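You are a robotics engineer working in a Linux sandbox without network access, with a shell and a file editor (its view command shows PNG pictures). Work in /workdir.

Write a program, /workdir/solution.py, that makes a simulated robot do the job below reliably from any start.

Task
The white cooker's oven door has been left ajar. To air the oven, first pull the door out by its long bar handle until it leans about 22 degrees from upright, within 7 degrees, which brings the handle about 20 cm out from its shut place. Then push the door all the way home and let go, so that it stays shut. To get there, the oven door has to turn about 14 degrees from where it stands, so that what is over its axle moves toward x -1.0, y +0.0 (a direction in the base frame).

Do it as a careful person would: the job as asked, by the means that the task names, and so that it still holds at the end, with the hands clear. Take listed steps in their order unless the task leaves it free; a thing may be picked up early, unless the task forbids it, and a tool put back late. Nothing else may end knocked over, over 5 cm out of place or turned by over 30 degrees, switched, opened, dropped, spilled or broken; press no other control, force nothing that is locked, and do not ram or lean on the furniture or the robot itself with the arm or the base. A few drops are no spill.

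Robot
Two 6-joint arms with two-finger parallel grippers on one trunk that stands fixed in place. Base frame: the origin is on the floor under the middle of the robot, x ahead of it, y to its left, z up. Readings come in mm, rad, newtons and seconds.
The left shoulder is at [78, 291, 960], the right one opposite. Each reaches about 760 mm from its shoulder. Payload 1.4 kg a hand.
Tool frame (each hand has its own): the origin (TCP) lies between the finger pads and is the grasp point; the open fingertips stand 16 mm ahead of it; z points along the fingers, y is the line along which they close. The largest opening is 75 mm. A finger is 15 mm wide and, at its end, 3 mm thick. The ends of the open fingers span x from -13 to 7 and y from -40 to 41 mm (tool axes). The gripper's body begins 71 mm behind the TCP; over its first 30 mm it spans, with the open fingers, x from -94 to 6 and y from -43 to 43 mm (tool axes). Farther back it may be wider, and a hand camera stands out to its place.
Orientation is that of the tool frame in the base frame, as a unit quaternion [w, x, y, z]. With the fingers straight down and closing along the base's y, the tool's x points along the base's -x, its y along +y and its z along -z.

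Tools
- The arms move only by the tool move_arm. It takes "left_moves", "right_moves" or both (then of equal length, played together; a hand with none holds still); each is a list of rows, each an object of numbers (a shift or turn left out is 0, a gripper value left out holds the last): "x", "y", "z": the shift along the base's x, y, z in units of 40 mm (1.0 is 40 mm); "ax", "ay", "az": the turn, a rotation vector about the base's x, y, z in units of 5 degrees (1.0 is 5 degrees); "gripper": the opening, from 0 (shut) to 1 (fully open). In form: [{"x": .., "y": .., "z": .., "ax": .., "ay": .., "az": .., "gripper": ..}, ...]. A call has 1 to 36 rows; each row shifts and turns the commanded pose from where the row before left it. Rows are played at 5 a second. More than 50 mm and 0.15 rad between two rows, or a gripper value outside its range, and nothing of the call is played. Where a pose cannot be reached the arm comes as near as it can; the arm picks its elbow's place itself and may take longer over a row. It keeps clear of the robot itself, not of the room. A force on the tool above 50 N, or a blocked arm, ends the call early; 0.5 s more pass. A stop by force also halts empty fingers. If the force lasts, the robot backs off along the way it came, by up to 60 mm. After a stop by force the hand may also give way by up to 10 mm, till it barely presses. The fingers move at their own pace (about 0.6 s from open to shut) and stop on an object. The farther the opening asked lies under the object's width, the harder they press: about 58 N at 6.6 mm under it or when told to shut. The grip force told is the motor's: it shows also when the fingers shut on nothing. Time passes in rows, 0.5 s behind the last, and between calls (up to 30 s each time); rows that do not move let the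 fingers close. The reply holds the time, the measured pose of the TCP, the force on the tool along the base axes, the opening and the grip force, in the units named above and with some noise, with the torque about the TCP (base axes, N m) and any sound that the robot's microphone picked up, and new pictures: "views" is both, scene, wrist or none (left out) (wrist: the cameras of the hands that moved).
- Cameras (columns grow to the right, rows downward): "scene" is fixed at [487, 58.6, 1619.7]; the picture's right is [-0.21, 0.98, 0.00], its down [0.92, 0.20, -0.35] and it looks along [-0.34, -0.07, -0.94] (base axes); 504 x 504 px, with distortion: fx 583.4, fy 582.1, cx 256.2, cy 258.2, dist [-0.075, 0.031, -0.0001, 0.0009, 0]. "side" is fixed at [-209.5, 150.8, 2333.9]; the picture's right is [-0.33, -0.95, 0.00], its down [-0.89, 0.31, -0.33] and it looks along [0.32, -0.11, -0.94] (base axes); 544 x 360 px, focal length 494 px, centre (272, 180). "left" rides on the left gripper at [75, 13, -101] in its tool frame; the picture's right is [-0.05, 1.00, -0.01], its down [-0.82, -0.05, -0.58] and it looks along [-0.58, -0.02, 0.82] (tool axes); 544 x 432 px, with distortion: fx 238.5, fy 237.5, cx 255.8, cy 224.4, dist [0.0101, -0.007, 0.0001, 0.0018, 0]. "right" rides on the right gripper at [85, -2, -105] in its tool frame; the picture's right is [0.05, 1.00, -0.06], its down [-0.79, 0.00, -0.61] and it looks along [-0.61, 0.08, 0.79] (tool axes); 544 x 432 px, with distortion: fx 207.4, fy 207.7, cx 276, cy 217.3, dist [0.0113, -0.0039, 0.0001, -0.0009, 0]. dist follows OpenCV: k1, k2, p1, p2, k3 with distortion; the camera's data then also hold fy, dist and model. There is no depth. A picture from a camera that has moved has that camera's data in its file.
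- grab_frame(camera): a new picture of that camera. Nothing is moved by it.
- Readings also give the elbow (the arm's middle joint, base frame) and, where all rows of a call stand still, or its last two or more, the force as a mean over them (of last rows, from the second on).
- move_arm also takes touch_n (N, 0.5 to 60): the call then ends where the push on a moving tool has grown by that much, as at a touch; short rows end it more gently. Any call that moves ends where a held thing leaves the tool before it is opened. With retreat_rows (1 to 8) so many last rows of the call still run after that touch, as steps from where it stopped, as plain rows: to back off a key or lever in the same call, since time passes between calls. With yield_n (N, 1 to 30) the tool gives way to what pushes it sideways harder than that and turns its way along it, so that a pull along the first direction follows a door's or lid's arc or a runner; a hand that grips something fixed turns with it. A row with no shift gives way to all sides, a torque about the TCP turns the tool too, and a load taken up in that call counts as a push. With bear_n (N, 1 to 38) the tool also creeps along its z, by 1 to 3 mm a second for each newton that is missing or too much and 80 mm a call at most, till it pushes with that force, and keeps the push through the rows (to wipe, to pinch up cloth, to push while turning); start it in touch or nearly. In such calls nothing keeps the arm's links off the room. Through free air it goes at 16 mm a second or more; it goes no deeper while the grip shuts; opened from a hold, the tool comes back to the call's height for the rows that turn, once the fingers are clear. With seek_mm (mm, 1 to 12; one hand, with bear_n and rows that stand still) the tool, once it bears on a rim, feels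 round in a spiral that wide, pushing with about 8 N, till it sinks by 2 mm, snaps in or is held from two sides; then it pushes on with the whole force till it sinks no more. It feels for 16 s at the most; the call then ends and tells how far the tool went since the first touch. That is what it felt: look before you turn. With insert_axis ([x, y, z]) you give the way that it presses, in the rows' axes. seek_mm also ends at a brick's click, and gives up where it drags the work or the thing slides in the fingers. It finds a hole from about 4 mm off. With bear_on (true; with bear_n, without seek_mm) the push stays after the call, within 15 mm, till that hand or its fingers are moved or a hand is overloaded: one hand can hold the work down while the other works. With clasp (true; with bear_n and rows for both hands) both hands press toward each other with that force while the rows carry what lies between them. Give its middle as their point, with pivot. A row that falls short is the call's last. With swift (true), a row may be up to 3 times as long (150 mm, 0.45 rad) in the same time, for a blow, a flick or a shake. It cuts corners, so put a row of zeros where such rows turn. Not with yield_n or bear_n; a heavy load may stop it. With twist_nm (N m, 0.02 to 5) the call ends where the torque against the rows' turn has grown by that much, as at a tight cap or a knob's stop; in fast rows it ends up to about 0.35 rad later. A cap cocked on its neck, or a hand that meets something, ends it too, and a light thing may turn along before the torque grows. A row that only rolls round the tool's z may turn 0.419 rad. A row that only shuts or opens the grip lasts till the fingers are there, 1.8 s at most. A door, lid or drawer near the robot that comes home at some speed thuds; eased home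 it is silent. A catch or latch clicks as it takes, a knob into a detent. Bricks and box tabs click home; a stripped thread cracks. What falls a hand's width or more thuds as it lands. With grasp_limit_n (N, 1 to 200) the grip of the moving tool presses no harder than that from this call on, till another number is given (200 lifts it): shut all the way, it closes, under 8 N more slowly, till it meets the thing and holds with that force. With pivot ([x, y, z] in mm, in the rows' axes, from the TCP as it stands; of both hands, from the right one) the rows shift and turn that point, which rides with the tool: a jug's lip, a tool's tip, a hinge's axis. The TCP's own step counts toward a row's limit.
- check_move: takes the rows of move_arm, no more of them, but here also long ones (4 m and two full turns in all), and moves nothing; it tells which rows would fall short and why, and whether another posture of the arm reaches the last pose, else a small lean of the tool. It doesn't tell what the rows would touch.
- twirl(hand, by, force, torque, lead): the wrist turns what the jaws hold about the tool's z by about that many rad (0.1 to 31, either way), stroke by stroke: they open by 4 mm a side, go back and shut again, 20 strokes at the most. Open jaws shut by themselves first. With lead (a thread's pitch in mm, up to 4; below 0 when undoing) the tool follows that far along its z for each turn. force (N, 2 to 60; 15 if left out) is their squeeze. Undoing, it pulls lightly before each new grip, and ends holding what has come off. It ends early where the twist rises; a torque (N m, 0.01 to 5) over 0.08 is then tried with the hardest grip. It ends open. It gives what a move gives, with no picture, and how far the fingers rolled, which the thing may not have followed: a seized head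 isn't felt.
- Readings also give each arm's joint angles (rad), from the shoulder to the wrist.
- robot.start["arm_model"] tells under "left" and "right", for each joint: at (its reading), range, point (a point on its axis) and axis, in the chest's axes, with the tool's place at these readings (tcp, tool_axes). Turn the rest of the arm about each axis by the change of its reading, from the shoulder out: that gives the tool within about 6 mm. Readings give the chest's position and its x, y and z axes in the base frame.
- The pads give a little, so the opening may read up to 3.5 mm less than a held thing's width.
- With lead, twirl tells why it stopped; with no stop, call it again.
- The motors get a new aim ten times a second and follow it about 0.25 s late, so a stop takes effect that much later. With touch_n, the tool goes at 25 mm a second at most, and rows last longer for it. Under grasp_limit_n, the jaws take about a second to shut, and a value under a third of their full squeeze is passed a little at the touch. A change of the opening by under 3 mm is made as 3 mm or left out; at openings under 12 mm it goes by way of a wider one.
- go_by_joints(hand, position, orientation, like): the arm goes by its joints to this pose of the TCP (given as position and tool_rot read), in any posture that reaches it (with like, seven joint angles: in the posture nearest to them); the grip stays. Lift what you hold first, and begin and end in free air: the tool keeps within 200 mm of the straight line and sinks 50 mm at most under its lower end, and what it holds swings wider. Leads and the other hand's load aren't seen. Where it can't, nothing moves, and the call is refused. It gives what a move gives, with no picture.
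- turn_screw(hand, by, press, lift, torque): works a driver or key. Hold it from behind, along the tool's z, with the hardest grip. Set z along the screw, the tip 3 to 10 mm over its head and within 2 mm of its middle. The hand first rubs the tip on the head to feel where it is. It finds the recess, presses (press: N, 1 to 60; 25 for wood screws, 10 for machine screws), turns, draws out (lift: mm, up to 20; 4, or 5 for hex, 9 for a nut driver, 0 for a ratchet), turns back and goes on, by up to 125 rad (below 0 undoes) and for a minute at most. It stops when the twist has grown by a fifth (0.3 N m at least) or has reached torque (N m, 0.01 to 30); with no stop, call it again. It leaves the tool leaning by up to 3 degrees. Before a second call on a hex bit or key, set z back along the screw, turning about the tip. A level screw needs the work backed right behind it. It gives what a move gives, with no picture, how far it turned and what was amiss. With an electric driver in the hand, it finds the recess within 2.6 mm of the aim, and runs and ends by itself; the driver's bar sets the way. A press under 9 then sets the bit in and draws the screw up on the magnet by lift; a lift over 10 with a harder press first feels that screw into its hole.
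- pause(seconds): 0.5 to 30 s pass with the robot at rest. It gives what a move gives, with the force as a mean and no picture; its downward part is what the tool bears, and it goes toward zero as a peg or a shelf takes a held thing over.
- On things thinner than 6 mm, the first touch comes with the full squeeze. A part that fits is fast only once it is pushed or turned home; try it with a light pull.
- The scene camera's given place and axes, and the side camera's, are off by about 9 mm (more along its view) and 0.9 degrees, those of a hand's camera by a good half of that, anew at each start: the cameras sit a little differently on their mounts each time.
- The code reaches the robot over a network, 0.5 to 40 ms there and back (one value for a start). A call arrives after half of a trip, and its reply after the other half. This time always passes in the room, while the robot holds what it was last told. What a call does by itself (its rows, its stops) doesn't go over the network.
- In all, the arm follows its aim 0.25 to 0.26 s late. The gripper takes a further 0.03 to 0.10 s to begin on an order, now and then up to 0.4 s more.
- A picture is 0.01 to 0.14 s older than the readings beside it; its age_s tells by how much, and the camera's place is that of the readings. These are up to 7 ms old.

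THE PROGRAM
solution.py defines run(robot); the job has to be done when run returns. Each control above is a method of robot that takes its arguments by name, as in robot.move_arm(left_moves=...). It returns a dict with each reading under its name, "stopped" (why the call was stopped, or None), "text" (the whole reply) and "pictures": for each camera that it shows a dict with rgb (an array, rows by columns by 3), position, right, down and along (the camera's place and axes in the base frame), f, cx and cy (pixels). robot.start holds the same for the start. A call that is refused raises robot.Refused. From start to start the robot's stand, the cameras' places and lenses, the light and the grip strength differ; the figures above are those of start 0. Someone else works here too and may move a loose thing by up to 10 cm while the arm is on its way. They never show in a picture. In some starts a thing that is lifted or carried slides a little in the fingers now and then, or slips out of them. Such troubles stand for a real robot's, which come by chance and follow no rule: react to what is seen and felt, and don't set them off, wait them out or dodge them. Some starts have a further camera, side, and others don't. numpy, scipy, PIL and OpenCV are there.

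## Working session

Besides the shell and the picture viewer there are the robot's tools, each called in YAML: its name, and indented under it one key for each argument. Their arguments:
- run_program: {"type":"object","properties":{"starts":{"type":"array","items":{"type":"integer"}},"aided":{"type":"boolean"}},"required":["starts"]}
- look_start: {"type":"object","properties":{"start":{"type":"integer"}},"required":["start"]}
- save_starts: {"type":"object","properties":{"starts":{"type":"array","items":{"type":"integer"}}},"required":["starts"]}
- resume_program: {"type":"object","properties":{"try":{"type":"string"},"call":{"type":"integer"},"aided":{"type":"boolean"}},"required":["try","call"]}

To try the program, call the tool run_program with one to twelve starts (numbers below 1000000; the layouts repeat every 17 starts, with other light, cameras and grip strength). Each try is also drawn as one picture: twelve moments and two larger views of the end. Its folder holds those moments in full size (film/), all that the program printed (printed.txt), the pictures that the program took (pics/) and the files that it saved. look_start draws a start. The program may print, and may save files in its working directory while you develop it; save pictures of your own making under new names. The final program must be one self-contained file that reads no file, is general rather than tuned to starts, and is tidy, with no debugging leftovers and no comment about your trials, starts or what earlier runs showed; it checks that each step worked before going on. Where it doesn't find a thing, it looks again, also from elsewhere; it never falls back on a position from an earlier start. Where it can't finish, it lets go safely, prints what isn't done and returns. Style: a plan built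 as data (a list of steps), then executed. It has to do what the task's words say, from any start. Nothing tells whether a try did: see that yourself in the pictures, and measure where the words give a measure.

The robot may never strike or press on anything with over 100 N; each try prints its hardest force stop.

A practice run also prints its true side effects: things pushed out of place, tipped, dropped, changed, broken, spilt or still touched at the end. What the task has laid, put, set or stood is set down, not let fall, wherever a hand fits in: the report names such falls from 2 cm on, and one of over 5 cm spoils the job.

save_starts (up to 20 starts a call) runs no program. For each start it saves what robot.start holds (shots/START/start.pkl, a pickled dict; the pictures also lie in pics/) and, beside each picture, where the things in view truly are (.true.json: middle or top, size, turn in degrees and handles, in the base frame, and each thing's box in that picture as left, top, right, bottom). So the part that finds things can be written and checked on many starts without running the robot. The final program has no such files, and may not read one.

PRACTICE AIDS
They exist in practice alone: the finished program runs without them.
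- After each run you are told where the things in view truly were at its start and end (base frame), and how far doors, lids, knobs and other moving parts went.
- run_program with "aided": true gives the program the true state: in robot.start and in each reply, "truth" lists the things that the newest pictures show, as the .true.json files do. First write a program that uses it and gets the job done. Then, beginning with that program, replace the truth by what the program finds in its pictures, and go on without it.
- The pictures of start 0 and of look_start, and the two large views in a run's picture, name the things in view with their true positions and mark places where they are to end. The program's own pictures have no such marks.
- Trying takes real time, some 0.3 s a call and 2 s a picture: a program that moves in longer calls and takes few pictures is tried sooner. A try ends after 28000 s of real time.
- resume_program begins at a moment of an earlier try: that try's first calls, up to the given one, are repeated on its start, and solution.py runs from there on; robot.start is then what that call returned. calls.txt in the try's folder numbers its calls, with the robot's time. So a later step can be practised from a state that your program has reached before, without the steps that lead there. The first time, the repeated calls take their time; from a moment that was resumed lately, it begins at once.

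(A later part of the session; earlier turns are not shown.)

```bash
cd /workdir && wc -l dev/main.py && cat dev/main.py
```

```text
782 dev/main.py
"""Air an oven: pull its door out by the bar handle, then push it home and let go.

The hand cameras find the bar as a white stripe over the floor and the fingertips
feel its height. Both hands take it from above, since the soft wrists give way
under the door's friction and the robot's own shelf leaves little room to make up
for that. Lengths are in mm, forces in N and door and hand leans in degrees.
"""
import re
from collections import namedtuple

import cv2
import numpy as np
from scipy import ndimage
from scipy.optimize import least_squares
from scipy.spatial.transform import Rotation

# The task's door angles, from upright.
AJAR, AIRED, TOLERANCE = 8.0, 22.0, 7.0

# The make of cooker, roughly.
BAR_RADIUS = 11.0
HEIGHT_PER_RADIUS = 74.6    # height of the bar while the door is ajar, per its radius
SWING_PER_HEIGHT = 2 / 3    # radius of the bar's arc, per height of the bar
BAR_LEAD = 5.75             # angle by which the bar stands ahead of the door

# The robot.
STIFFNESS = np.array([80, 80, 80, 10, 10, 10.0])    # N m / rad, shoulder to wrist
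FULL_GAP, TIP_AHEAD = 75.0, 16.0
REST_AHEAD, REST_ASIDE = 300.0, 200.0
FINEST_ROW = 3.0            # a shorter row may fall short without being told of
HIGH_LEANS = (12, 20, 28, 36)       # high up and far out, the wrist cannot point straight down
FINGER_OUTLINE = np.array([[-26, 0, -10], [-7, 0, 16], [6, 0, 16], [6, 1.5, 16], [6, 7, -12]])

# The hold.
HANDS_APART = 295.0         # straight ahead of the robot; off to one side less will do
HOLD_ABOVE = 3.0            # TCP over the bar's middle
FEEL_GAP, STRADDLE_GAP = 14.0, 44.0
PULL_LEAN, PUSH_LEAN = -5.0, 15.0   # of a hand, from the door: off the shelf, off the hob
SHELF_CLEARANCE = 3.0
MOST_FORCE = 20.0           # of one hand, along the door's arc
ATTEMPTS = 4

# The plan view: what a camera looking straight down would see, short of the fingers.
PLAN_SCALE = 300.0
PLAN_ACROSS = np.arange(-0.75, 0.6, 1 / PLAN_SCALE)
PLAN_ALONG = np.arange(-0.2, 0.48, 2 / PLAN_SCALE)

AHEAD, LEFT, UP = np.eye(3)

Pose = namedtuple("Pose", "place turn")
Bar = namedtuple("Bar", "place inward radius")
Sighting = namedtuple("Sighting", "tcp eye ray half_angle inward")


class Failure(Exception):
    """A step did not work."""


def unit(vector):
    return vector / np.linalg.norm(vector)


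def about(axis, degrees):
    return Rotation.from_rotvec(axis * np.radians(degrees))


def between(a, b, share):
    swing = Rotation.from_rotvec((b.turn * a.turn.inv()).as_rotvec() * share)
    return Pose(a.place + (b.place - a.place) * share, swing * a.turn)


def leaning(inward, lean):
    """The direction that leans from upright toward the robot by this angle."""
    return about(np.cross(inward, UP), lean).apply(UP)


# ---------------------------------------------------------------- seeing

def project(picture, rays):
    """Pixels (column, row) of rays given in base axes."""
    seen = rays @ np.array([picture["right"], picture["down"], picture["along"]]).T
    depth = np.maximum(seen[..., 2], 1e-3)
    x, y = seen[..., 0] / depth, seen[..., 1] / depth
    k1, k2, p1, p2, k3 = picture.get("dist", np.zeros(5))
    r2 = x * x + y * y
    gain = 1 + r2 * (k1 + r2 * (k2 + r2 * k3))
    x, y = (x * gain + 2 * p1 * x * y + p2 * (r2 + 2 * x * x),
            y * gain + 2 * p2 * x * y + p1 * (r2 + 2 * y * y))
    return np.stack([picture["cx"] + picture["f"] * x,
                     picture["cy"] + picture.get("fy", picture["f"]) * y], -1).astype(np.float32)


def fit_camera_shift(picture, pose, gap):
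    """How far a hand camera sits from its given place (tool axes), judged by the
    dark outlines of the two fingertips, and how well these matched (0 to 1)."""
    level = np.log(picture["rgb"].mean(axis=2) + 12).astype(np.float32)
    slopes = np.dstack([ndimage.gaussian_filter(level, 1.2, order=o) for o in ((0, 1), (1, 0))])
    rays, normals = [], []
    for side in (1, -1):
        outline = (FINGER_OUTLINE + [0, gap / 2, 0]) * [1, side, 1]
        corners = pose.place + pose.turn.apply(outline) - picture["position"]
        strokes = np.diff(project(picture, corners), axis=0)
        for a, b, stroke, count in zip(corners, corners[1:], strokes, (12, 6, 3, 12)):
            rays += [a + (b - a) * (i + 0.5) / count for i in range(count)]
            normals += [side * unit(np.array([stroke[1], -stroke[0]]))] * count
    best = np.zeros(3)
    for span, step in ((18, 1.5), (2, 0.4)):
        ticks = np.arange(-span, span + step / 2, step)
        shifts = best + np.stack(np.meshgrid(ticks, ticks, ticks), -1).reshape(-1, 3)
        pixels = project(picture, np.array(rays) - pose.turn.apply(shifts)[:, None])
        rise = (cv2.remap(slopes, pixels, None, cv2.INTER_LINEAR) * np.array(normals)).sum(axis=2)
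        match = np.tanh(rise / 0.25).mean(axis=1)
        best = shifts[match.argmax()]
    return best, match.max()


class PlanView:
    """A picture's whiteness, redrawn so that the cooker's front edges run down it.
    A line is the pair (slope, offset) that gives PLAN_ACROSS from PLAN_ALONG."""

    def __init__(self, picture, inward, along):
        rays = PLAN_ACROSS[None, :, None] * inward + PLAN_ALONG[:, None, None] * along - UP
        pixels = project(picture, rays)
        whiteness = picture["rgb"].min(axis=2).astype(np.float32)
        self.seen = ((pixels > 1) & (pixels < np.array(whiteness.shape[::-1]) - 2)).all(axis=2)
        self.image = cv2.remap(whiteness, pixels, None, cv2.INTER_LINEAR,
                               borderMode=cv2.BORDER_REPLICATE)
        self.white = np.percentile(self.image[self.seen], 97)

    @staticmethod
    def beside(image, line, offsets):
        """An image's values, row by row, at these pixel offsets from a line."""
        columns = (np.polyval(line, PLAN_ALONG) - PLAN_ACROSS[0])[:, None] * PLAN_SCALE + offsets
        pixels = np.dstack([columns, np.indices(columns.shape)[0]]).astype(np.float32)
        return cv2.remap(image.astype(np.float32), pixels, None, cv2.INTER_LINEAR)

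    def edges(self):
        """Long edges of white things, nearest to the robot first, as (sign, line).
        The sign is 1 where white begins and -1 where it ends."""
        level = np.log(self.image + 0.06 * self.white + 1)
        votes = np.tanh(ndimage.gaussian_filter(level, (0.7, 1.3), order=(0, 1)) / 0.11) * self.seen
        lines = [np.array([s, -s * PLAN_ALONG.mean()]) for s in np.arange(-0.3, 0.3, 0.005)]
        offsets = PLAN_ACROSS * PLAN_SCALE
        scores = np.array([self.beside(votes, line, offsets).sum(axis=0)
                           / np.maximum(self.beside(self.seen, line, offsets).sum(axis=0), 50)
                           for line in lines])
        found = []
        for sign in (1, -1):
            best = (sign * scores).max(axis=0)
            for peak in np.flatnonzero((best > 0.5) & (best == ndimage.maximum_filter1d(best, 9))):
                rough = lines[np.argmax(sign * scores[:, peak])] + [0, PLAN_ACROSS[peak]]
                line = self.sharpen(rough, sign)
                if line is not None:
                    found.append((peak, sign, line))
        return [edge[1:] for edge in sorted(found, key=lambda edge: edge[0])]

    def sharpen(self, line, sign):
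        """The edge near a rough line, to a fraction of a pixel, or None."""
        offsets = np.arange(-4, 4.1, 0.5)
        for _ in range(3):
            strip = self.beside(self.image, line, offsets)
            rise = np.maximum(sign * np.diff(strip, axis=1), 0) ** 2
            miss = rise @ (offsets[1:] - 0.25) / (rise.sum(axis=1) + 1e-6)
            dark, light = (strip[:, 0], strip[:, -1])[::sign]
            good = ((self.beside(self.seen, line, offsets).min(axis=1) > 0.99)
                    & (light > 1.3 * dark + 4) & (abs(miss) < 2))
            if good.sum() < 30 or np.percentile(light[good], 75) < 0.4 * self.white:
                return None
            across = np.polyval(line, PLAN_ALONG) + miss / PLAN_SCALE
            line = np.polyfit(PLAN_ALONG[good], across[good], 1, w=1 / np.hypot(0.6, miss[good]))
        return line


def sight_bar(picture, hand, inward, nearest, farthest):
    """The bar in a hand's picture, or None. It is the first white stripe from the
    robot's side, with floor on both sides of it and the white door beyond."""
    along = hand.outward * np.cross(inward, UP)
    edges = PlanView(picture, inward, along).edges()
    while edges and edges[0][0] < 0:
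        edges.pop(0)
    if [sign for sign, _ in edges[:3]] != [1, -1, 1]:
        return None
    lines = [line for _, line in edges[:2]]
    normal = unit(sum(unit(inward - slope * along + offset * UP) for slope, offset in lines))
    run = unit(np.cross(UP, normal))
    ray = np.cross(run, normal)
    rims = [np.polyval(line, 0.2) * inward + 0.2 * along - UP for line in lines]
    front, back = (np.arctan2(rim @ normal, rim @ ray) for rim in rims)
    half_angle = (back - front) / 2
    parallel = abs(lines[0][0] - lines[1][0]) < 0.04
    if not (parallel and nearest * half_angle < BAR_RADIUS < farthest * half_angle):
        return None
    eye = picture["position"] + hand.pose.turn.apply(hand.camera_shift)
    return Sighting(hand.pose.place, eye, ray, half_angle, np.cross(run, UP))


def gauge_radius(seen):
    """The radius at which the bar's seen width suits its height over the floor."""
    return seen.eye[2] / (HEIGHT_PER_RADIUS - seen.ray[2] / np.sin(seen.half_angle))


def locate_bar(sightings, radius):
    """The bar abreast of the last sighting's TCP, or None if the sightings disagree.
    The fit allows for a hand that truly leans a few degrees from how it is read."""
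    last = sightings[-1]

    def flat(vector):
        return complex(-vector[2], vector @ last.inward)

    def misfit(guess):
        below, ahead, tilt = guess
        errors = [tilt / 0.04]
        for seen in sightings:
            view = ((complex(below, ahead) - flat(seen.tcp - last.tcp)) * np.exp(1j * tilt)
                    - flat(seen.eye - seen.tcp))
            bearing = np.angle(view) - np.arcsin(seen.ray @ last.inward)
            errors += [bearing / (0.006 if seen is last else 0.015),
                       (abs(view) * np.sin(seen.half_angle) / radius - 1) / 0.02]
        return errors

    rough = flat(last.eye + last.ray * radius / last.half_angle - last.tcp)
    fit = least_squares(misfit, [rough.real, rough.imag, 0.0])
    if fit.cost > 10:
        return None
    return Bar(last.tcp - UP * fit.x[0] + last.inward * fit.x[1], last.inward, radius)


# ---------------------------------------------------------------- moving

class Hand:
    """One arm: its readings, the pose it was last told (aim) and its kinematics."""

    def __init__(self, side, start):
        self.side = side
        self.outward = 1 if side == "left" else -1
        model = {key: np.array(value) for key, value in start["arm_model"][side].items()}
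        chest = np.array(start["chest axes"])
        self.movable = np.ptp(model["range"], axis=1) > 0
        self.model_joints = model["at"][self.movable]
        self.model_axes = [unit(axis) for axis in model["axis"][self.movable] @ chest]
        self.model_points = model["point"][self.movable] @ chest
        self.model_tcp = model["tcp"] @ chest
        self.read(start)
        self.aim = self.pose
        self.camera = self.pose.turn.inv().apply(start["pictures"][side]["position"] - self.pose.place)
        self.camera_shift, self.camera_match = np.zeros(3), 0.3
        self.bar = self.lead = None

    def read(self, reply):
        w, x, y, z = reply[self.side + "_tool_rot"]
        self.pose = Pose(np.array(reply[self.side + "_position"]), Rotation.from_quat([x, y, z, w]))
        self.joints = np.array(reply[self.side + "_joint angles"])[self.movable]
        self.gap = reply[self.side + "_finger_gap"]
        self.pointing = self.pose.turn.apply(UP)

    def calibrate(self, picture):
        """Take the camera's place from this picture if it shows the fingertips better."""
        if self.camera_match < 0.5 and self.gap > FULL_GAP - 5:
            shift, match = fit_camera_shift(picture, self.pose, self.gap)
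            if match > self.camera_match:
                self.camera_shift, self.camera_match = shift, match

    def holds_bar(self):
        return abs(self.gap - 2 * self.bar.radius) < 4

    def across_bar(self, inward, lean):
        """Fingers down and closing across the bar, camera outward, wrist toward the robot."""
        x, z = self.outward * np.cross(UP, inward), -leaning(inward, lean)
        return Rotation.from_matrix(np.column_stack([x, np.cross(z, x), z]))

    def over_bar(self, height, lean):
        """The pose that points at the bar from this far away."""
        return Pose(self.bar.place + leaning(self.bar.inward, lean) * height,
                    self.across_bar(self.bar.inward, lean))

    def rows(self, path):
        rows = []
        for a, b in zip([self.aim] + path, path):
            turn = (b.turn * a.turn.inv()).as_rotvec(degrees=True)
            values = np.r_[(b.place - a.place) / 40, turn / 5].tolist()
            rows.append(dict(zip(("x", "y", "z", "ax", "ay", "az"), values)))
        return rows

    def chain(self, joints):
        """The model's pose and its Jacobian (m and rad) at these joint angles."""
        turn, shift, axes, points = Rotation.identity(), np.zeros(3), [], []
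        for axis, point, angle in zip(self.model_axes, self.model_points, joints - self.model_joints):
            axes.append(turn.apply(axis))
            points.append(turn.apply(point) + shift)
            step = Rotation.from_rotvec(axes[-1] * angle)
            turn, shift = step * turn, step.apply(shift - points[-1]) + points[-1]
        place = turn.apply(self.model_tcp) + shift
        return Pose(place, turn), np.hstack([np.cross(axes, place - np.array(points)) / 1000, axes]).T

    def pose_at(self, joints):
        now, then = self.chain(self.joints)[0], self.chain(joints)[0]
        return Pose(self.pose.place + then.place - now.place,
                    then.turn * now.turn.inv() * self.pose.turn)

    def joints_at(self, pose):
        joints = self.joints
        for _ in range(5):
            reached = self.pose_at(joints)
            error = np.r_[(pose.place - reached.place) / 1000,
                          (pose.turn * reached.turn.inv()).as_rotvec()]
            joints = joints + np.linalg.lstsq(self.chain(joints)[1], error, rcond=1e-3)[0]
        return joints

    def force_along(self, motion):
        """The force that the strained joints put into a motion (1 m of it, and its rad)."""
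        torques = STIFFNESS * (self.joints_at(self.aim) - self.joints)
        return torques @ np.linalg.lstsq(self.chain(self.joints)[1], motion, rcond=1e-3)[0]

    def straining(self, pose, wrench):
        """Growing shares of a wrench, and the aims at which the soft arm stands at a pose
        and exerts them."""
        joints = self.joints_at(pose)
< truncated lines 320-475 >
...elf, hand, eye, inward, leans, nearest, farthest):
        """Look for the bar from one place; a Sighting or None."""
        pose = self.arms.look_pose(hand, eye, inward, leans)
        if pose is None:
            return None
        self.arms.move({hand: pose})
        picture = self.arms.picture(hand)
        hand.calibrate(picture)
        return sight_bar(picture, hand, inward, nearest, farthest)

    def find_bar(self):
        """Search from above with the left camera until two views agree on the bar."""
        left = self.arms.left
        ahead = left.bar.place[0] + 20 if left.bar else REST_AHEAD + 120
        for y in (REST_ASIDE, REST_ASIDE - 80):
            for shift in (0, -45, 45, -90, -135):
                eye = np.array([ahead + shift, y, self.free_height - left.camera[2]])
                first = self.look(left, eye, AHEAD, HIGH_LEANS, 170, 420)
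                if first is None:
                    continue
                onward = -35 if first.ray[0] < -0.17 else 35
                radius = self.bar.radius if self.bar else gauge_radius(first)
                for step in (onward, -onward):
                    second = self.look(left, eye + AHEAD * step, AHEAD, HIGH_LEANS, 170, 420)
                    bar = second and locate_bar([first, second], radius)
                    if bar:
                        self.bar = bar
                        self.door_seen = self.door_seen or Door(bar.place, bar.inward, AJAR)
                        self.angle = self.door_seen.angle(bar.place)
                        return
        raise Failure("the bar handle is not to be seen")

    def hover(self):
        """Bring each hand close over its own place on the bar. Where the bar is near the
        shelf, the places move toward its farther end, as far as it is seen to go."""
        run = np.cross(UP, self.bar.inward)
        ahead = self.bar.place - run * self.bar.place[1] / run[1]
        cramped = np.clip((358 - self.door_seen.bar_at(AJAR) @ self.bar.inward) / 35, 0, 1)
        best = cramped * np.clip(1800 * run[0], -180, 70)
        self.arms.set_gaps(dict.fromkeys(self.arms.hands, FEEL_GAP))
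        for shift in dict.fromkeys((best, best * 2 / 3, best / 3, 0, 45, -45)):
            middle = self.bar.place[1] - HANDS_APART / 2 + shift
            apart = HANDS_APART - 0.28 * abs(middle)
            outer_first = self.arms.hands if middle > 0 else self.arms.hands[::-1]
            if all(self.come_over(hand, ahead + run * (middle + hand.outward * apart / 2))
                   for hand in outer_first):
                return
            self.withdraw()
        raise Failure("the hand cameras do not see the bar from close by")

    def come_over(self, hand, place):
        """Look at a place on the bar from high up, then from close by; whether it was seen."""
        hand.bar = self.bar._replace(place=place)
        sightings = []
        if not self.close_in(hand, sightings, 245, (80, 45, 105), HIGH_LEANS):
            return False
        self.arms.move({hand: hand.over_bar(150, self.approach)})
        return self.close_in(hand, sightings, 157, (30, 38), self.lean - AJAR + np.array([0, 4, 8]))

    def close_in(self, hand, sightings, height, offsets, leans):
        """Renew hand.bar by a view from this height over it and beyond it, in the door's axes."""
        place, inward, radius = hand.bar
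        for offset in offsets:
            eye = place + leaning(inward, self.lean) * height + leaning(inward, self.lean - 90) * offset
            seen = self.look(hand, eye, inward, leans, 0.75 * height, 1.35 * height)
            bar = seen and locate_bar(sightings + [seen], radius)
            if bar and abs(bar.place[2] - place[2]) < 25:
                sightings.append(seen)
                hand.bar = bar
                return True
        return False

    def feel_bar(self):
        """Lower the nearly shut fingertips until they sit on the bar, to learn its height."""
        seat = TIP_AHEAD + np.sqrt(self.bar.radius ** 2 - (FEEL_GAP / 2 - 1) ** 2)
        seats = {hand: hand.over_bar(seat, self.approach) for hand in self.arms.hands}
        self.arms.settle({hand: Pose(place + UP * 24, turn) for hand, (place, turn) in seats.items()})
        for _ in range(13):
            heights = {hand: hand.pose.place[2] for hand in seats}
            self.arms.move({hand: Pose(hand.aim.place - UP * 5, hand.aim.turn) for hand in seats}, 3)
            for hand, before in heights.items():
                height = hand.pose.place[2]
                error = height - seats[hand].place[2]
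                if error < -20:
                    raise Failure(f"the {hand.side} fingertips missed the bar")
                if height - hand.aim.place[2] > 12 and before - height < 2.5:
                    hand.bar = hand.bar._replace(place=hand.bar.place + UP * error)
                    del seats[hand]
            if not seats:
                self.arms.move({hand: hand.over_bar(seat + 6, self.approach)
                                for hand in self.arms.hands}, 10)
                return
        raise Failure("the fingertips did not come to rest on the bar")

    def grip_bar(self):
        """Straddle the bar, leaning clear of the door's top edge, and take hold."""
        hands = self.arms.hands
        self.arms.set_gaps(dict.fromkeys(hands, STRADDLE_GAP))
        self.arms.settle({hand: hand.over_bar(HOLD_ABOVE, self.approach) for hand in hands})
        self.regrip(hands, PULL_LEAN)
        left, right = (hand.pose.place for hand in hands)
        self.door = self.door or Door((left + right) / 2, unit(np.cross(left - right, UP)), self.angle)
        self.latched = False
        self.follow_door()

    def regrip(self, hands, lean):
        """With the fingers loosely round the bar, take this lean from the door, then grip."""
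        self.holding = []
        self.arms.set_gaps(dict.fromkeys(hands, 2 * self.bar.radius + 7))
        self.arms.settle({hand: hand.over_bar(HOLD_ABOVE, self.lean + lean) for hand in hands})
        self.arms.set_gaps(dict.fromkeys(hands, 0))
        if not all(hand.holds_bar() for hand in hands):
            raise Failure("the fingers did not close on the bar")
        self.holding = list(hands)

    def follow_door(self):
        """Read the door's angle off the hands; a hand that has lost the bar is taken away."""
        for hand in [hand for hand in self.holding if not hand.holds_bar()]:
            print(f"The {hand.side} hand lost the bar.")
            self.holding.remove(hand)
            self.withdraw()
        if not self.holding:
            raise Failure("the bar slipped out of the fingers")
        for hand in self.holding:
            hand.bar = hand.bar._replace(place=hand.pose.place + hand.pointing * HOLD_ABOVE)
        self.angle = np.mean([self.door.angle(hand.pose.place) for hand in self.holding])

    def room(self, hand):
        """Degrees that the door may open before this hand comes too near the robot."""
        step = np.degrees(FINEST_ROW / self.door.radius)
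        free = self.arms.last_free(hand, [self.door.swung(hand.pose, step * i) for i in range(14)])
        return step * free - np.degrees(SHELF_CLEARANCE / self.door.radius)

    def door_force(self):
        """What the hands together pull the door out with; a push is below zero."""
        spin = self.door.axis * 1000 / self.door.radius
        return sum(hand.force_along(np.r_[self.door.outward(hand.pose.place), spin])
                   for hand in self.holding)

    def swing(self, degrees):
        """Lead the door on by an angle with the force that it has taken so far; after a stall,
        try the same step harder. What one hand has no room to strain for is left to the other."""
        way, before = np.sign(degrees), self.angle
        if not self.latched:
            self.effort = max(way * self.door_force(), 10 * self.stalls)
        wanted, goals = self.effort, {}
        for index, hand in enumerate(self.holding):
            force = min(wanted / (len(self.holding) - index), MOST_FORCE)
            # In a pull the pads' hold on the round bar takes some torque off the wrist.
            torque = np.clip(0.08 * way * force, 0, 0.7)
            wrench = np.r_[self.door.outward(hand.pose.place) * way * force, self.door.axis * torque]
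            if not self.stalls:
                hand.lead = self.door.swung(hand.pose, degrees)
            shares, aims = hand.straining(hand.lead, wrench)
            free = max(self.arms.last_free(hand, aims), 0)
            goals[hand] = aims[free]
            wanted -= force * shares[free]
        reply = self.arms.play(self.arms.paths(goals, 8))
        self.follow_door()
        self.stalls = self.stalls + 1 if (self.angle - before) / degrees < 0.25 else 0
        if way < 0 and "click" in str(reply.get("heard")):
            self.latched, self.stalls = True, 0

    def relax(self):
        """Take the strain out of the arms, so that nothing springs when the fingers open."""
        self.stalls = 0
        for _ in range(2):
            self.arms.play(self.arms.paths({hand: hand.pose for hand in self.holding}, 15))
        self.follow_door()

    def pull_open(self):
        """Pull the door out to the airing angle, or as near to it as there is room for."""
        if not self.to_pull:
            return
        for _ in range(30):
            rooms = {hand: self.room(hand) for hand in self.holding}
            self.holding.sort(key=rooms.get)
            step = min(2.5, self.home_angle + AIRED + 0.4 - self.angle, *rooms.values())
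            if step < 0.25 or self.stalls > 4:
                break
            self.swing(step)
        self.relax()
        self.widest = max(self.widest, self.angle)
        self.pulls += 1
        if self.to_pull:
            raise Failure(f"the door came out to only {self.angle - self.home_angle:.0f} degrees")

    def ease_back(self):
        """Bring a door that is held back near ajar, where there is room round the bar."""
        if not self.holding:
            return
        self.relax()
        for _ in range(30):
            if self.latched or self.angle < self.home_angle + AJAR + 4:
                self.relax()
                return
            if self.stalls > 4:
                break
            self.swing(-2.0)
        self.relax()
        raise Failure("the door does not go back")

    def lean_away(self):
        """Take a hold at which the hands stay clear of the hob as the door shuts."""
        if not self.latched:
            self.regrip(self.holding, PUSH_LEAN)

    def push_home(self):
        """Ease the door on until it stands against its frame; harder if no catch has clicked."""
        for _ in range(30):
            if self.stalls > (0 if self.latched else 4):
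                break
            self.swing(-1.5)
        self.relax()
        if not self.latched and self.angle > self.home_angle + 2:
            raise Failure("the door sticks short of its frame")
        self.home_angle = self.angle
        if self.to_pull:
            raise Failure("the way home shows that the door was not out far enough")

    def let_go(self):
        """Open the fingers round the bar."""
        self.holding = []
        self.arms.set_gaps(dict.fromkeys(self.arms.hands, STRADDLE_GAP))
        if min(hand.gap for hand in self.arms.hands) < STRADDLE_GAP - 10:
            raise Failure("the fingers did not open")

    def check_shut(self):
        """See that the bar has stayed where the door was pushed to."""
        left = self.arms.left
        x, y, _ = self.door_seen.bar_at(self.home_angle)
        for beyond in (25, 40, 10, -15, -45):
            eye = np.array([x + beyond, y, self.free_height - left.camera[2]])
            seen = self.look(left, eye, AHEAD, HIGH_LEANS, 170, 420)
            bar = seen and locate_bar([seen], self.bar.radius)
            if bar:
                self.shut = self.door_seen.angle(bar.place) < self.home_angle + 2
                if not self.shut:
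                    raise Failure("the door came open again")
                return
        raise Failure("the bar handle is not to be seen")

    def withdraw(self):
        """Bring the empty hands to rest over the gap between the robot and the cooker.
        Low ones first draw back along their fingers and rise."""
        inner_first = sorted((hand for hand in self.arms.hands if hand not in self.holding),
                             key=lambda hand: hand.outward * hand.pose.place[1])
        for hand in inner_first:
            turn = hand.across_bar(AHEAD, HIGH_LEANS[0])
            if hand.pose.place[2] < self.free_height - 25:
                off = hand.pose.place - hand.pointing * 50 + LEFT * hand.outward * 10
                up = np.array([min(off[0], REST_AHEAD), off[1] + hand.outward * 30, self.free_height])
                self.arms.play(self.arms.paths({hand: Pose(off, hand.pose.turn)}, 12))
                self.arms.play(self.arms.paths({hand: Pose(up, turn)}))
                if hand.pose.place[2] < self.free_height - 25:
                    raise Failure(f"the {hand.side} hand does not rise")
            rest = np.array([REST_AHEAD, REST_ASIDE * hand.outward, self.free_height])
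            self.arms.move({hand: Pose(rest, turn)})

    def reset_aims(self):
        """Rows that fell short leave the aims in doubt; in free air they are where the hands are."""
        for hand in self.arms.hands:
            hand.aim = hand.pose


PLAN = [
    ("bring the hands to rest", Job.withdraw),
    ("find the bar handle", Job.find_bar),
    ("bring both hands over it", Job.hover),
    ("feel its height", Job.feel_bar),
    ("grip it", Job.grip_bar),
    ("pull the door out", Job.pull_open),
    ("ease the door back", Job.ease_back),
    ("lean the hands away from the hob", Job.lean_away),
    ("push the door home", Job.push_home),
    ("let go", Job.let_go),
    ("lift the hands off the bar", Job.withdraw),
    ("see that the door stays shut", Job.check_shut),
    ("take the hands away", Job.withdraw),
]
RECOVERY = [
    ("ease the door back", Job.ease_back),
    ("let go", Job.let_go),
    ("take the hands away", Job.withdraw),
    ("begin anew", Job.reset_aims),
]


def run(robot):
    job = Job(robot)

    def works(name, step):
        try:
            step(job)
        except (Failure, robot.Refused) as trouble:
            print(f"Could not {name}: {trouble}.")
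            return False
        return True

    for _ in range(ATTEMPTS):
        if all(works(*step) for step in PLAN):
            break
        for step in RECOVERY:
            works(*step)
        if job.shut:
            break
    print(f"At its widest the door leaned {job.widest - job.home_angle:.1f} degrees.")
    undone = [what for what, done in (("airing the oven", job.aired), ("shutting the door", job.shut))
              if not done]
    print("Not done: " + ", ".join(undone) + "." if undone else "The oven is aired and its door is shut.")
```

```bash
cd /workdir && ls runs | tail -20 && cat dev/wrap.py && cat dev/inject_a.py
```

```text
012_start8
012_start9
013_start0
013_start1
013_start10
013_start11
013_start12
013_start13
013_start14
013_start15
013_start2
013_start3
013_start4
013_start7
014_start11
014_start15
014_start5
014_start6
014_start8
014_start9

# ---- development logging
import pickle as _pk, sys as _sys, builtins as _b
_run=run
def run(robot):
    LOG=[];FIT=[];SG={};T=[];J=[]
    _init=Job.__init__
    def init(s,r): J.append(s);_init(s,r);T.append('cal '+str([(h.camera_shift.round(1),round(h.camera_match,2)) for h in s.arms.hands]))
    Job.__init__=init
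    def where():
        f=_sys._getframe(2);n=[]
        while f:
            if isinstance(f.f_locals.get('self'),Job):n.append(f.f_code.co_name)
            f=f.f_back
        return '/'.join(n[::-1]).replace('<genexpr>/','')
    _play=Arms.play
    def play(s,paths,gaps=None):
        r=_play(s,paths,gaps);j=J[0]
        tr=[t['now'] for t in r.get('truth',[]) if t['name']=='oven door']
        line='%s t%.0f'%(where(),r['time'])
        if j.door and j.holding: line+=' est%.1f F%.0f'%(np.mean([j.door.angle(h.pose.place) for h in j.holding]),j.door_force())
        if tr: line+=' true%.1f'%tr[0]
        for h in paths:
            line+=' | %s %s e%s ln%.0f g%.1f F%s'%(h.side[0],h.pose.place.round().astype(int),(h.pose.place-h.aim.place).round().astype(int),np.degrees(np.arctan2(h.pointing[0],-h.pointing[2])),h.gap,np.round(r[h.side+'_ft_force']).astype(int))
        line+=' '+str(r.get('heard',''))+''.join(v for k,v in r.items() if 'reach' in k)
        T.append(re.sub(r'\[ +','[',re.sub(' +',' ',line)));return r
    Arms.play=play
    _reach=Arms.reach
    def reach(s,paths):
        n=_reach(s,paths)
        if n<min(map(len,paths.values())):
            T.append('  short %s %s %d/%d %s'%(where(),[h.side for h in paths],n,min(map(len,paths.values())),re.findall(r'row \d+: ([^;]*);',TXT[0])[:1]))
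        return n
    Arms.reach=reach
    TXT=[''];_cm=robot.check_move
    class R:
        def __getattr__(s,k): return getattr(robot,k)
        def check_move(s,**k):
            r=_cm(**k);TXT[0]=r['text'];return r
    g=globals();_sb=sight_bar;_lb=locate_bar
    def sb(picture,hand,inward,a,b):
        o=_sb(picture,hand,inward,a,b);LOG.append((where(),picture,hand.side,hand.pose.place,hand.pose.turn.as_matrix(),hand.camera_shift,inward,a,b,o is not None))
        T.append('  sight '+hand.side+(' none' if o is None else ' D%.0f ang%.1f yaw%.1f'%(BAR_RADIUS/np.sin(o.half_angle),np.degrees(np.arcsin(o.ray@o.inward)),np.degrees(np.arcsin(o.inward[1])))));return o
    def lb(s,r):
        o=_lb(s,r);SG[LOG[-1][2]]=s;T.append('  locate '+('none' if o is None else '%s r%.2f'%(o.place.round(1),o.radius)));return o
    g['sight_bar']=sb;g['locate_bar']=lb
    for i,(n,f) in enumerate(PLAN):
        if f.__name__=='feel_bar':
            def fb(j,f=f):
                a=[h.bar.place for h in j.arms.hands];f(j);T.append('  felt-seen '+str([round(float((h.bar.place-p)[2]),1) for h,p in zip(j.arms.hands,a)]))
            PLAN[i]=(n,fb)
        if f.__name__=='grip_bar':
            def gb(j,f=f):
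                felt={h.side:h.bar.place for h in j.arms.hands};f(j)
                for h in j.arms.hands: FIT.append((h.side,[tuple(x) for x in SG[h.side]],felt[h.side],h.bar.place,h.gap,h.camera_shift,h.camera_match))
                T.append('  grip-felt '+str([((h.bar.place-felt[h.side])@h.bar.inward).round(1).item() for h in j.arms.hands]))
            PLAN[i]=(n,gb)
    try:_run(R())
    finally:
        _pk.dump(FIT,open('fit.pkl','wb'));_pk.dump(LOG,open('sights.pkl','wb'));open('trace.txt','w').write('\n'.join(T)+'\n')

# ---- fault: a failure at the widest, then a false alarm at the shut check
_state={}
def _once(name,f):
    def g(j):
        f(j)
        if name not in _state:
            _state[name]=1;j.shut=False;raise Failure('INJECTED after '+name)
    g.__name__=f.__name__
    return g
for _i,(_n,_f) in enumerate(PLAN):
    if _f.__name__ in('pull_open','check_shut'): PLAN[_i]=(_n,_once(_f.__name__,_f))
```

```bash
cd /workdir && sed -n 316,480p dev/main.py
```

```text
        and exerts them."""
        joints = self.joints_at(pose)
        give = self.chain(joints)[1].T @ wrench / STIFFNESS
        length = np.linalg.norm(self.pose_at(joints + give).place - pose.place)
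        shares = np.linspace(0, 1, min(int(length / FINEST_ROW) + 1, 36))
        return shares, [self.pose_at(joints + give * share) for share in shares]


class Arms:
    """Both hands, moved by absolute poses given as {hand: pose}."""

    def __init__(self, robot):
        self.robot = robot
        self.left, self.right = self.hands = [Hand(side, robot.start) for side in ("left", "right")]

    def reach(self, paths):
        """How many leading poses of these paths, {hand: poses}, can be taken."""
        text = self.robot.check_move(**{hand.side + "_moves": hand.rows(path)
                                        for hand, path in paths.items()})["text"]
        short = [int(row) - 1 for row in re.findall(r"fall short: rows? (\d+)", text)]
        return min(short + [len(path) for path in paths.values()])

    def last_free(self, hand, path):
        """The index of the path's last pose that surely is in reach, or -1."""
        count = self.reach({hand: path})
        return count - 1 if count == len(path) else max(count - 2, -1)

    @staticmethod
    def paths(goals, pace=30):
        """Straight paths to the goals, in rows of at most pace mm."""
        count = max(max(np.linalg.norm(goal.place - hand.aim.place) / pace,
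                        (goal.turn * hand.aim.turn.inv()).magnitude() / 0.12)
                    for hand, goal in goals.items())
        count = int(np.clip(np.ceil(count), 1, 36))
        return {hand: [between(hand.aim, goal, (i + 1) / count) for i in range(count)]
                for hand, goal in goals.items()}

    def can_move(self, goals):
        paths = self.paths(goals)
        return self.reach(paths) == min(map(len, paths.values()))

    def play(self, paths, gaps=None):
        moves = {hand.side + "_moves": hand.rows(path) for hand, path in paths.items()}
        for hand, gap in (gaps or {}).items():
            moves[hand.side + "_moves"][0]["gripper"] = float(np.clip(gap / FULL_GAP, 0, 1))
        reply = self.robot.move_arm(**moves)
        short = [int(row) for row in re.findall(r"out of reach[^:]*: rows? (\d+)", reply["text"])]
        for hand in self.hands:
            hand.read(reply)
        for hand, path in paths.items():
            if reply["stopped"]:
                hand.aim = hand.pose
            elif short:
                hand.aim = between(([hand.aim] + path)[min(short) - 1], path[min(short) - 1], 0.5)
            else:
                hand.aim = path[-1]
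        # A lost hold shows in the opening, which the steps check themselves.
        if reply["stopped"] and "left the tool" not in reply["stopped"]:
            raise Failure(f"the arm {reply['stopped']}")
        return reply

    def move(self, goals, pace=30):
        if not self.can_move(goals):
            raise Failure("a pose is out of reach")
        return self.play(self.paths(goals, pace))

    def settle(self, goals, pace=10):
        """Move, then make up for what the joints' friction leaves of the way."""
        self.move(goals, pace)
        for _ in range(3):
            misses = {hand: goal.place - hand.pose.place for hand, goal in goals.items()}
            if max(map(np.linalg.norm, misses.values())) > 18:
                raise Failure("something holds a hand off its place")
            nudges = {hand: Pose(hand.aim.place + miss, hand.aim.turn)
                      for hand, miss in misses.items() if np.linalg.norm(miss) > 2}
            if not (nudges and self.can_move(nudges)):
                return
            self.play(self.paths(nudges, pace))

    def set_gaps(self, gaps):
        """Bring the fingers to these openings, {hand: mm}, and wait for them."""
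        self.play({hand: [hand.aim] * 3 for hand in gaps}, gaps)

    def picture(self, hand):
        reply = self.robot.grab_frame(camera=hand.side)
        if hand.side + "_position" in reply:
            hand.read(reply)
        return reply["pictures"][hand.side]

    def look_pose(self, hand, eye, inward, leans):
        """The first reachable pose, of these leans, with the camera abreast of eye."""
        for lean in leans:
            turn = hand.across_bar(inward, lean)
            pose = Pose(eye - turn.apply((hand.camera + hand.camera_shift) * [0, 1, 1]), turn)
            if self.can_move({hand: pose}):
                return pose
        return None


class Door:
    """The door's hinge, reckoned from where the bar is while the door leans by an angle."""

    def __init__(self, place, inward, angle):
        self.inward, self.axis = inward, np.cross(inward, UP)
        self.radius = SWING_PER_HEIGHT * place[2]
        self.hinge = place - leaning(inward, angle + BAR_LEAD) * self.radius

    def angle(self, place):
        spoke = place - self.hinge
        return np.degrees(np.arctan2(-spoke @ self.inward, spoke[2])) - BAR_LEAD

    def bar_at(self, angle):
        return self.hinge + leaning(self.inward, angle + BAR_LEAD) * self.radius

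    def outward(self, place):
        return unit(np.cross(self.axis, place - self.hinge))

    def swung(self, pose, degrees):
        swing = about(self.axis, degrees)
        return Pose(self.hinge + swing.apply(pose.place - self.hinge), swing * pose.turn)


# ---------------------------------------------------------------- the job

class Job:
    """The steps, and what they have found out. Each raises Failure if it did not work."""

    def __init__(self, robot):
        self.arms = Arms(robot)
        for hand in self.arms.hands:
            hand.calibrate(robot.start["pictures"][hand.side])
        self.free_height = min(hand.pose.place[2] for hand in self.arms.hands)
        self.bar = self.door_seen = self.door = None
        self.angle = self.widest = AJAR
        self.home_angle = self.effort = 0.0
        self.holding = []
        self.pulls = self.stalls = 0
        self.latched = self.shut = False

    @property
    def aired(self):
        return abs(self.widest - self.home_angle - AIRED) < TOLERANCE

    @property
    def to_pull(self):
        return self.widest - self.home_angle < AIRED - TOLERANCE + 1 and self.pulls < 2

    @property
    def lean(self):
        """The lean that the hands go by: the door's, but no less than clears the hob."""
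        return max(self.angle, AJAR)

    @property
    def approach(self):
        """The lean at which open fingers pass between the door's top edge and the shelf."""
        return max(self.angle + 3, AJAR + 9)

    def look(self, hand, eye, inward, leans, nearest, farthest):
        """Look for the bar from one place; a Sighting or None."""
        pose = self.arms.look_pose(hand, eye, inward, leans)
        if pose is None:
            return None
        self.arms.move({hand: pose})
        picture = self.arms.picture(hand)
        hand.calibrate(picture)
```

```bash
cd /workdir && cat runs/014_start11/printed.txt; grep -n "check_shut" runs/014_start11/trace.txt | head; wc -l runs/014_start11/trace.txt; cat runs/014_start15/printed.txt
```

```text
Could not pull the door out: INJECTED after pull_open.
Could not see that the door stays shut: INJECTED after check_shut.
Could not feel its height: the left fingertips missed the bar.
Could not ease the door back: the arm stopped in row 1 (right hand): the force on the tool passed its limit at 50 N (the readings are from after the stop); the commanded pose is now the measured one.
At its widest the door leaned 21.9 degrees.
Not done: shutting the door.
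137:check_shut/look t134 true-0.0 | l [499 198 997] e[1 -1 3] ln13 g44.2 F[-11 4 -4] 
256 runs/014_start11/trace.txt
Could not pull the door out: INJECTED after pull_open.
Could not see that the door stays shut: INJECTED after check_shut.
Could not feel its height: the right fingertips missed the bar.
At its widest the door leaned 22.0 degrees.
The oven is aired and its door is shut.
```

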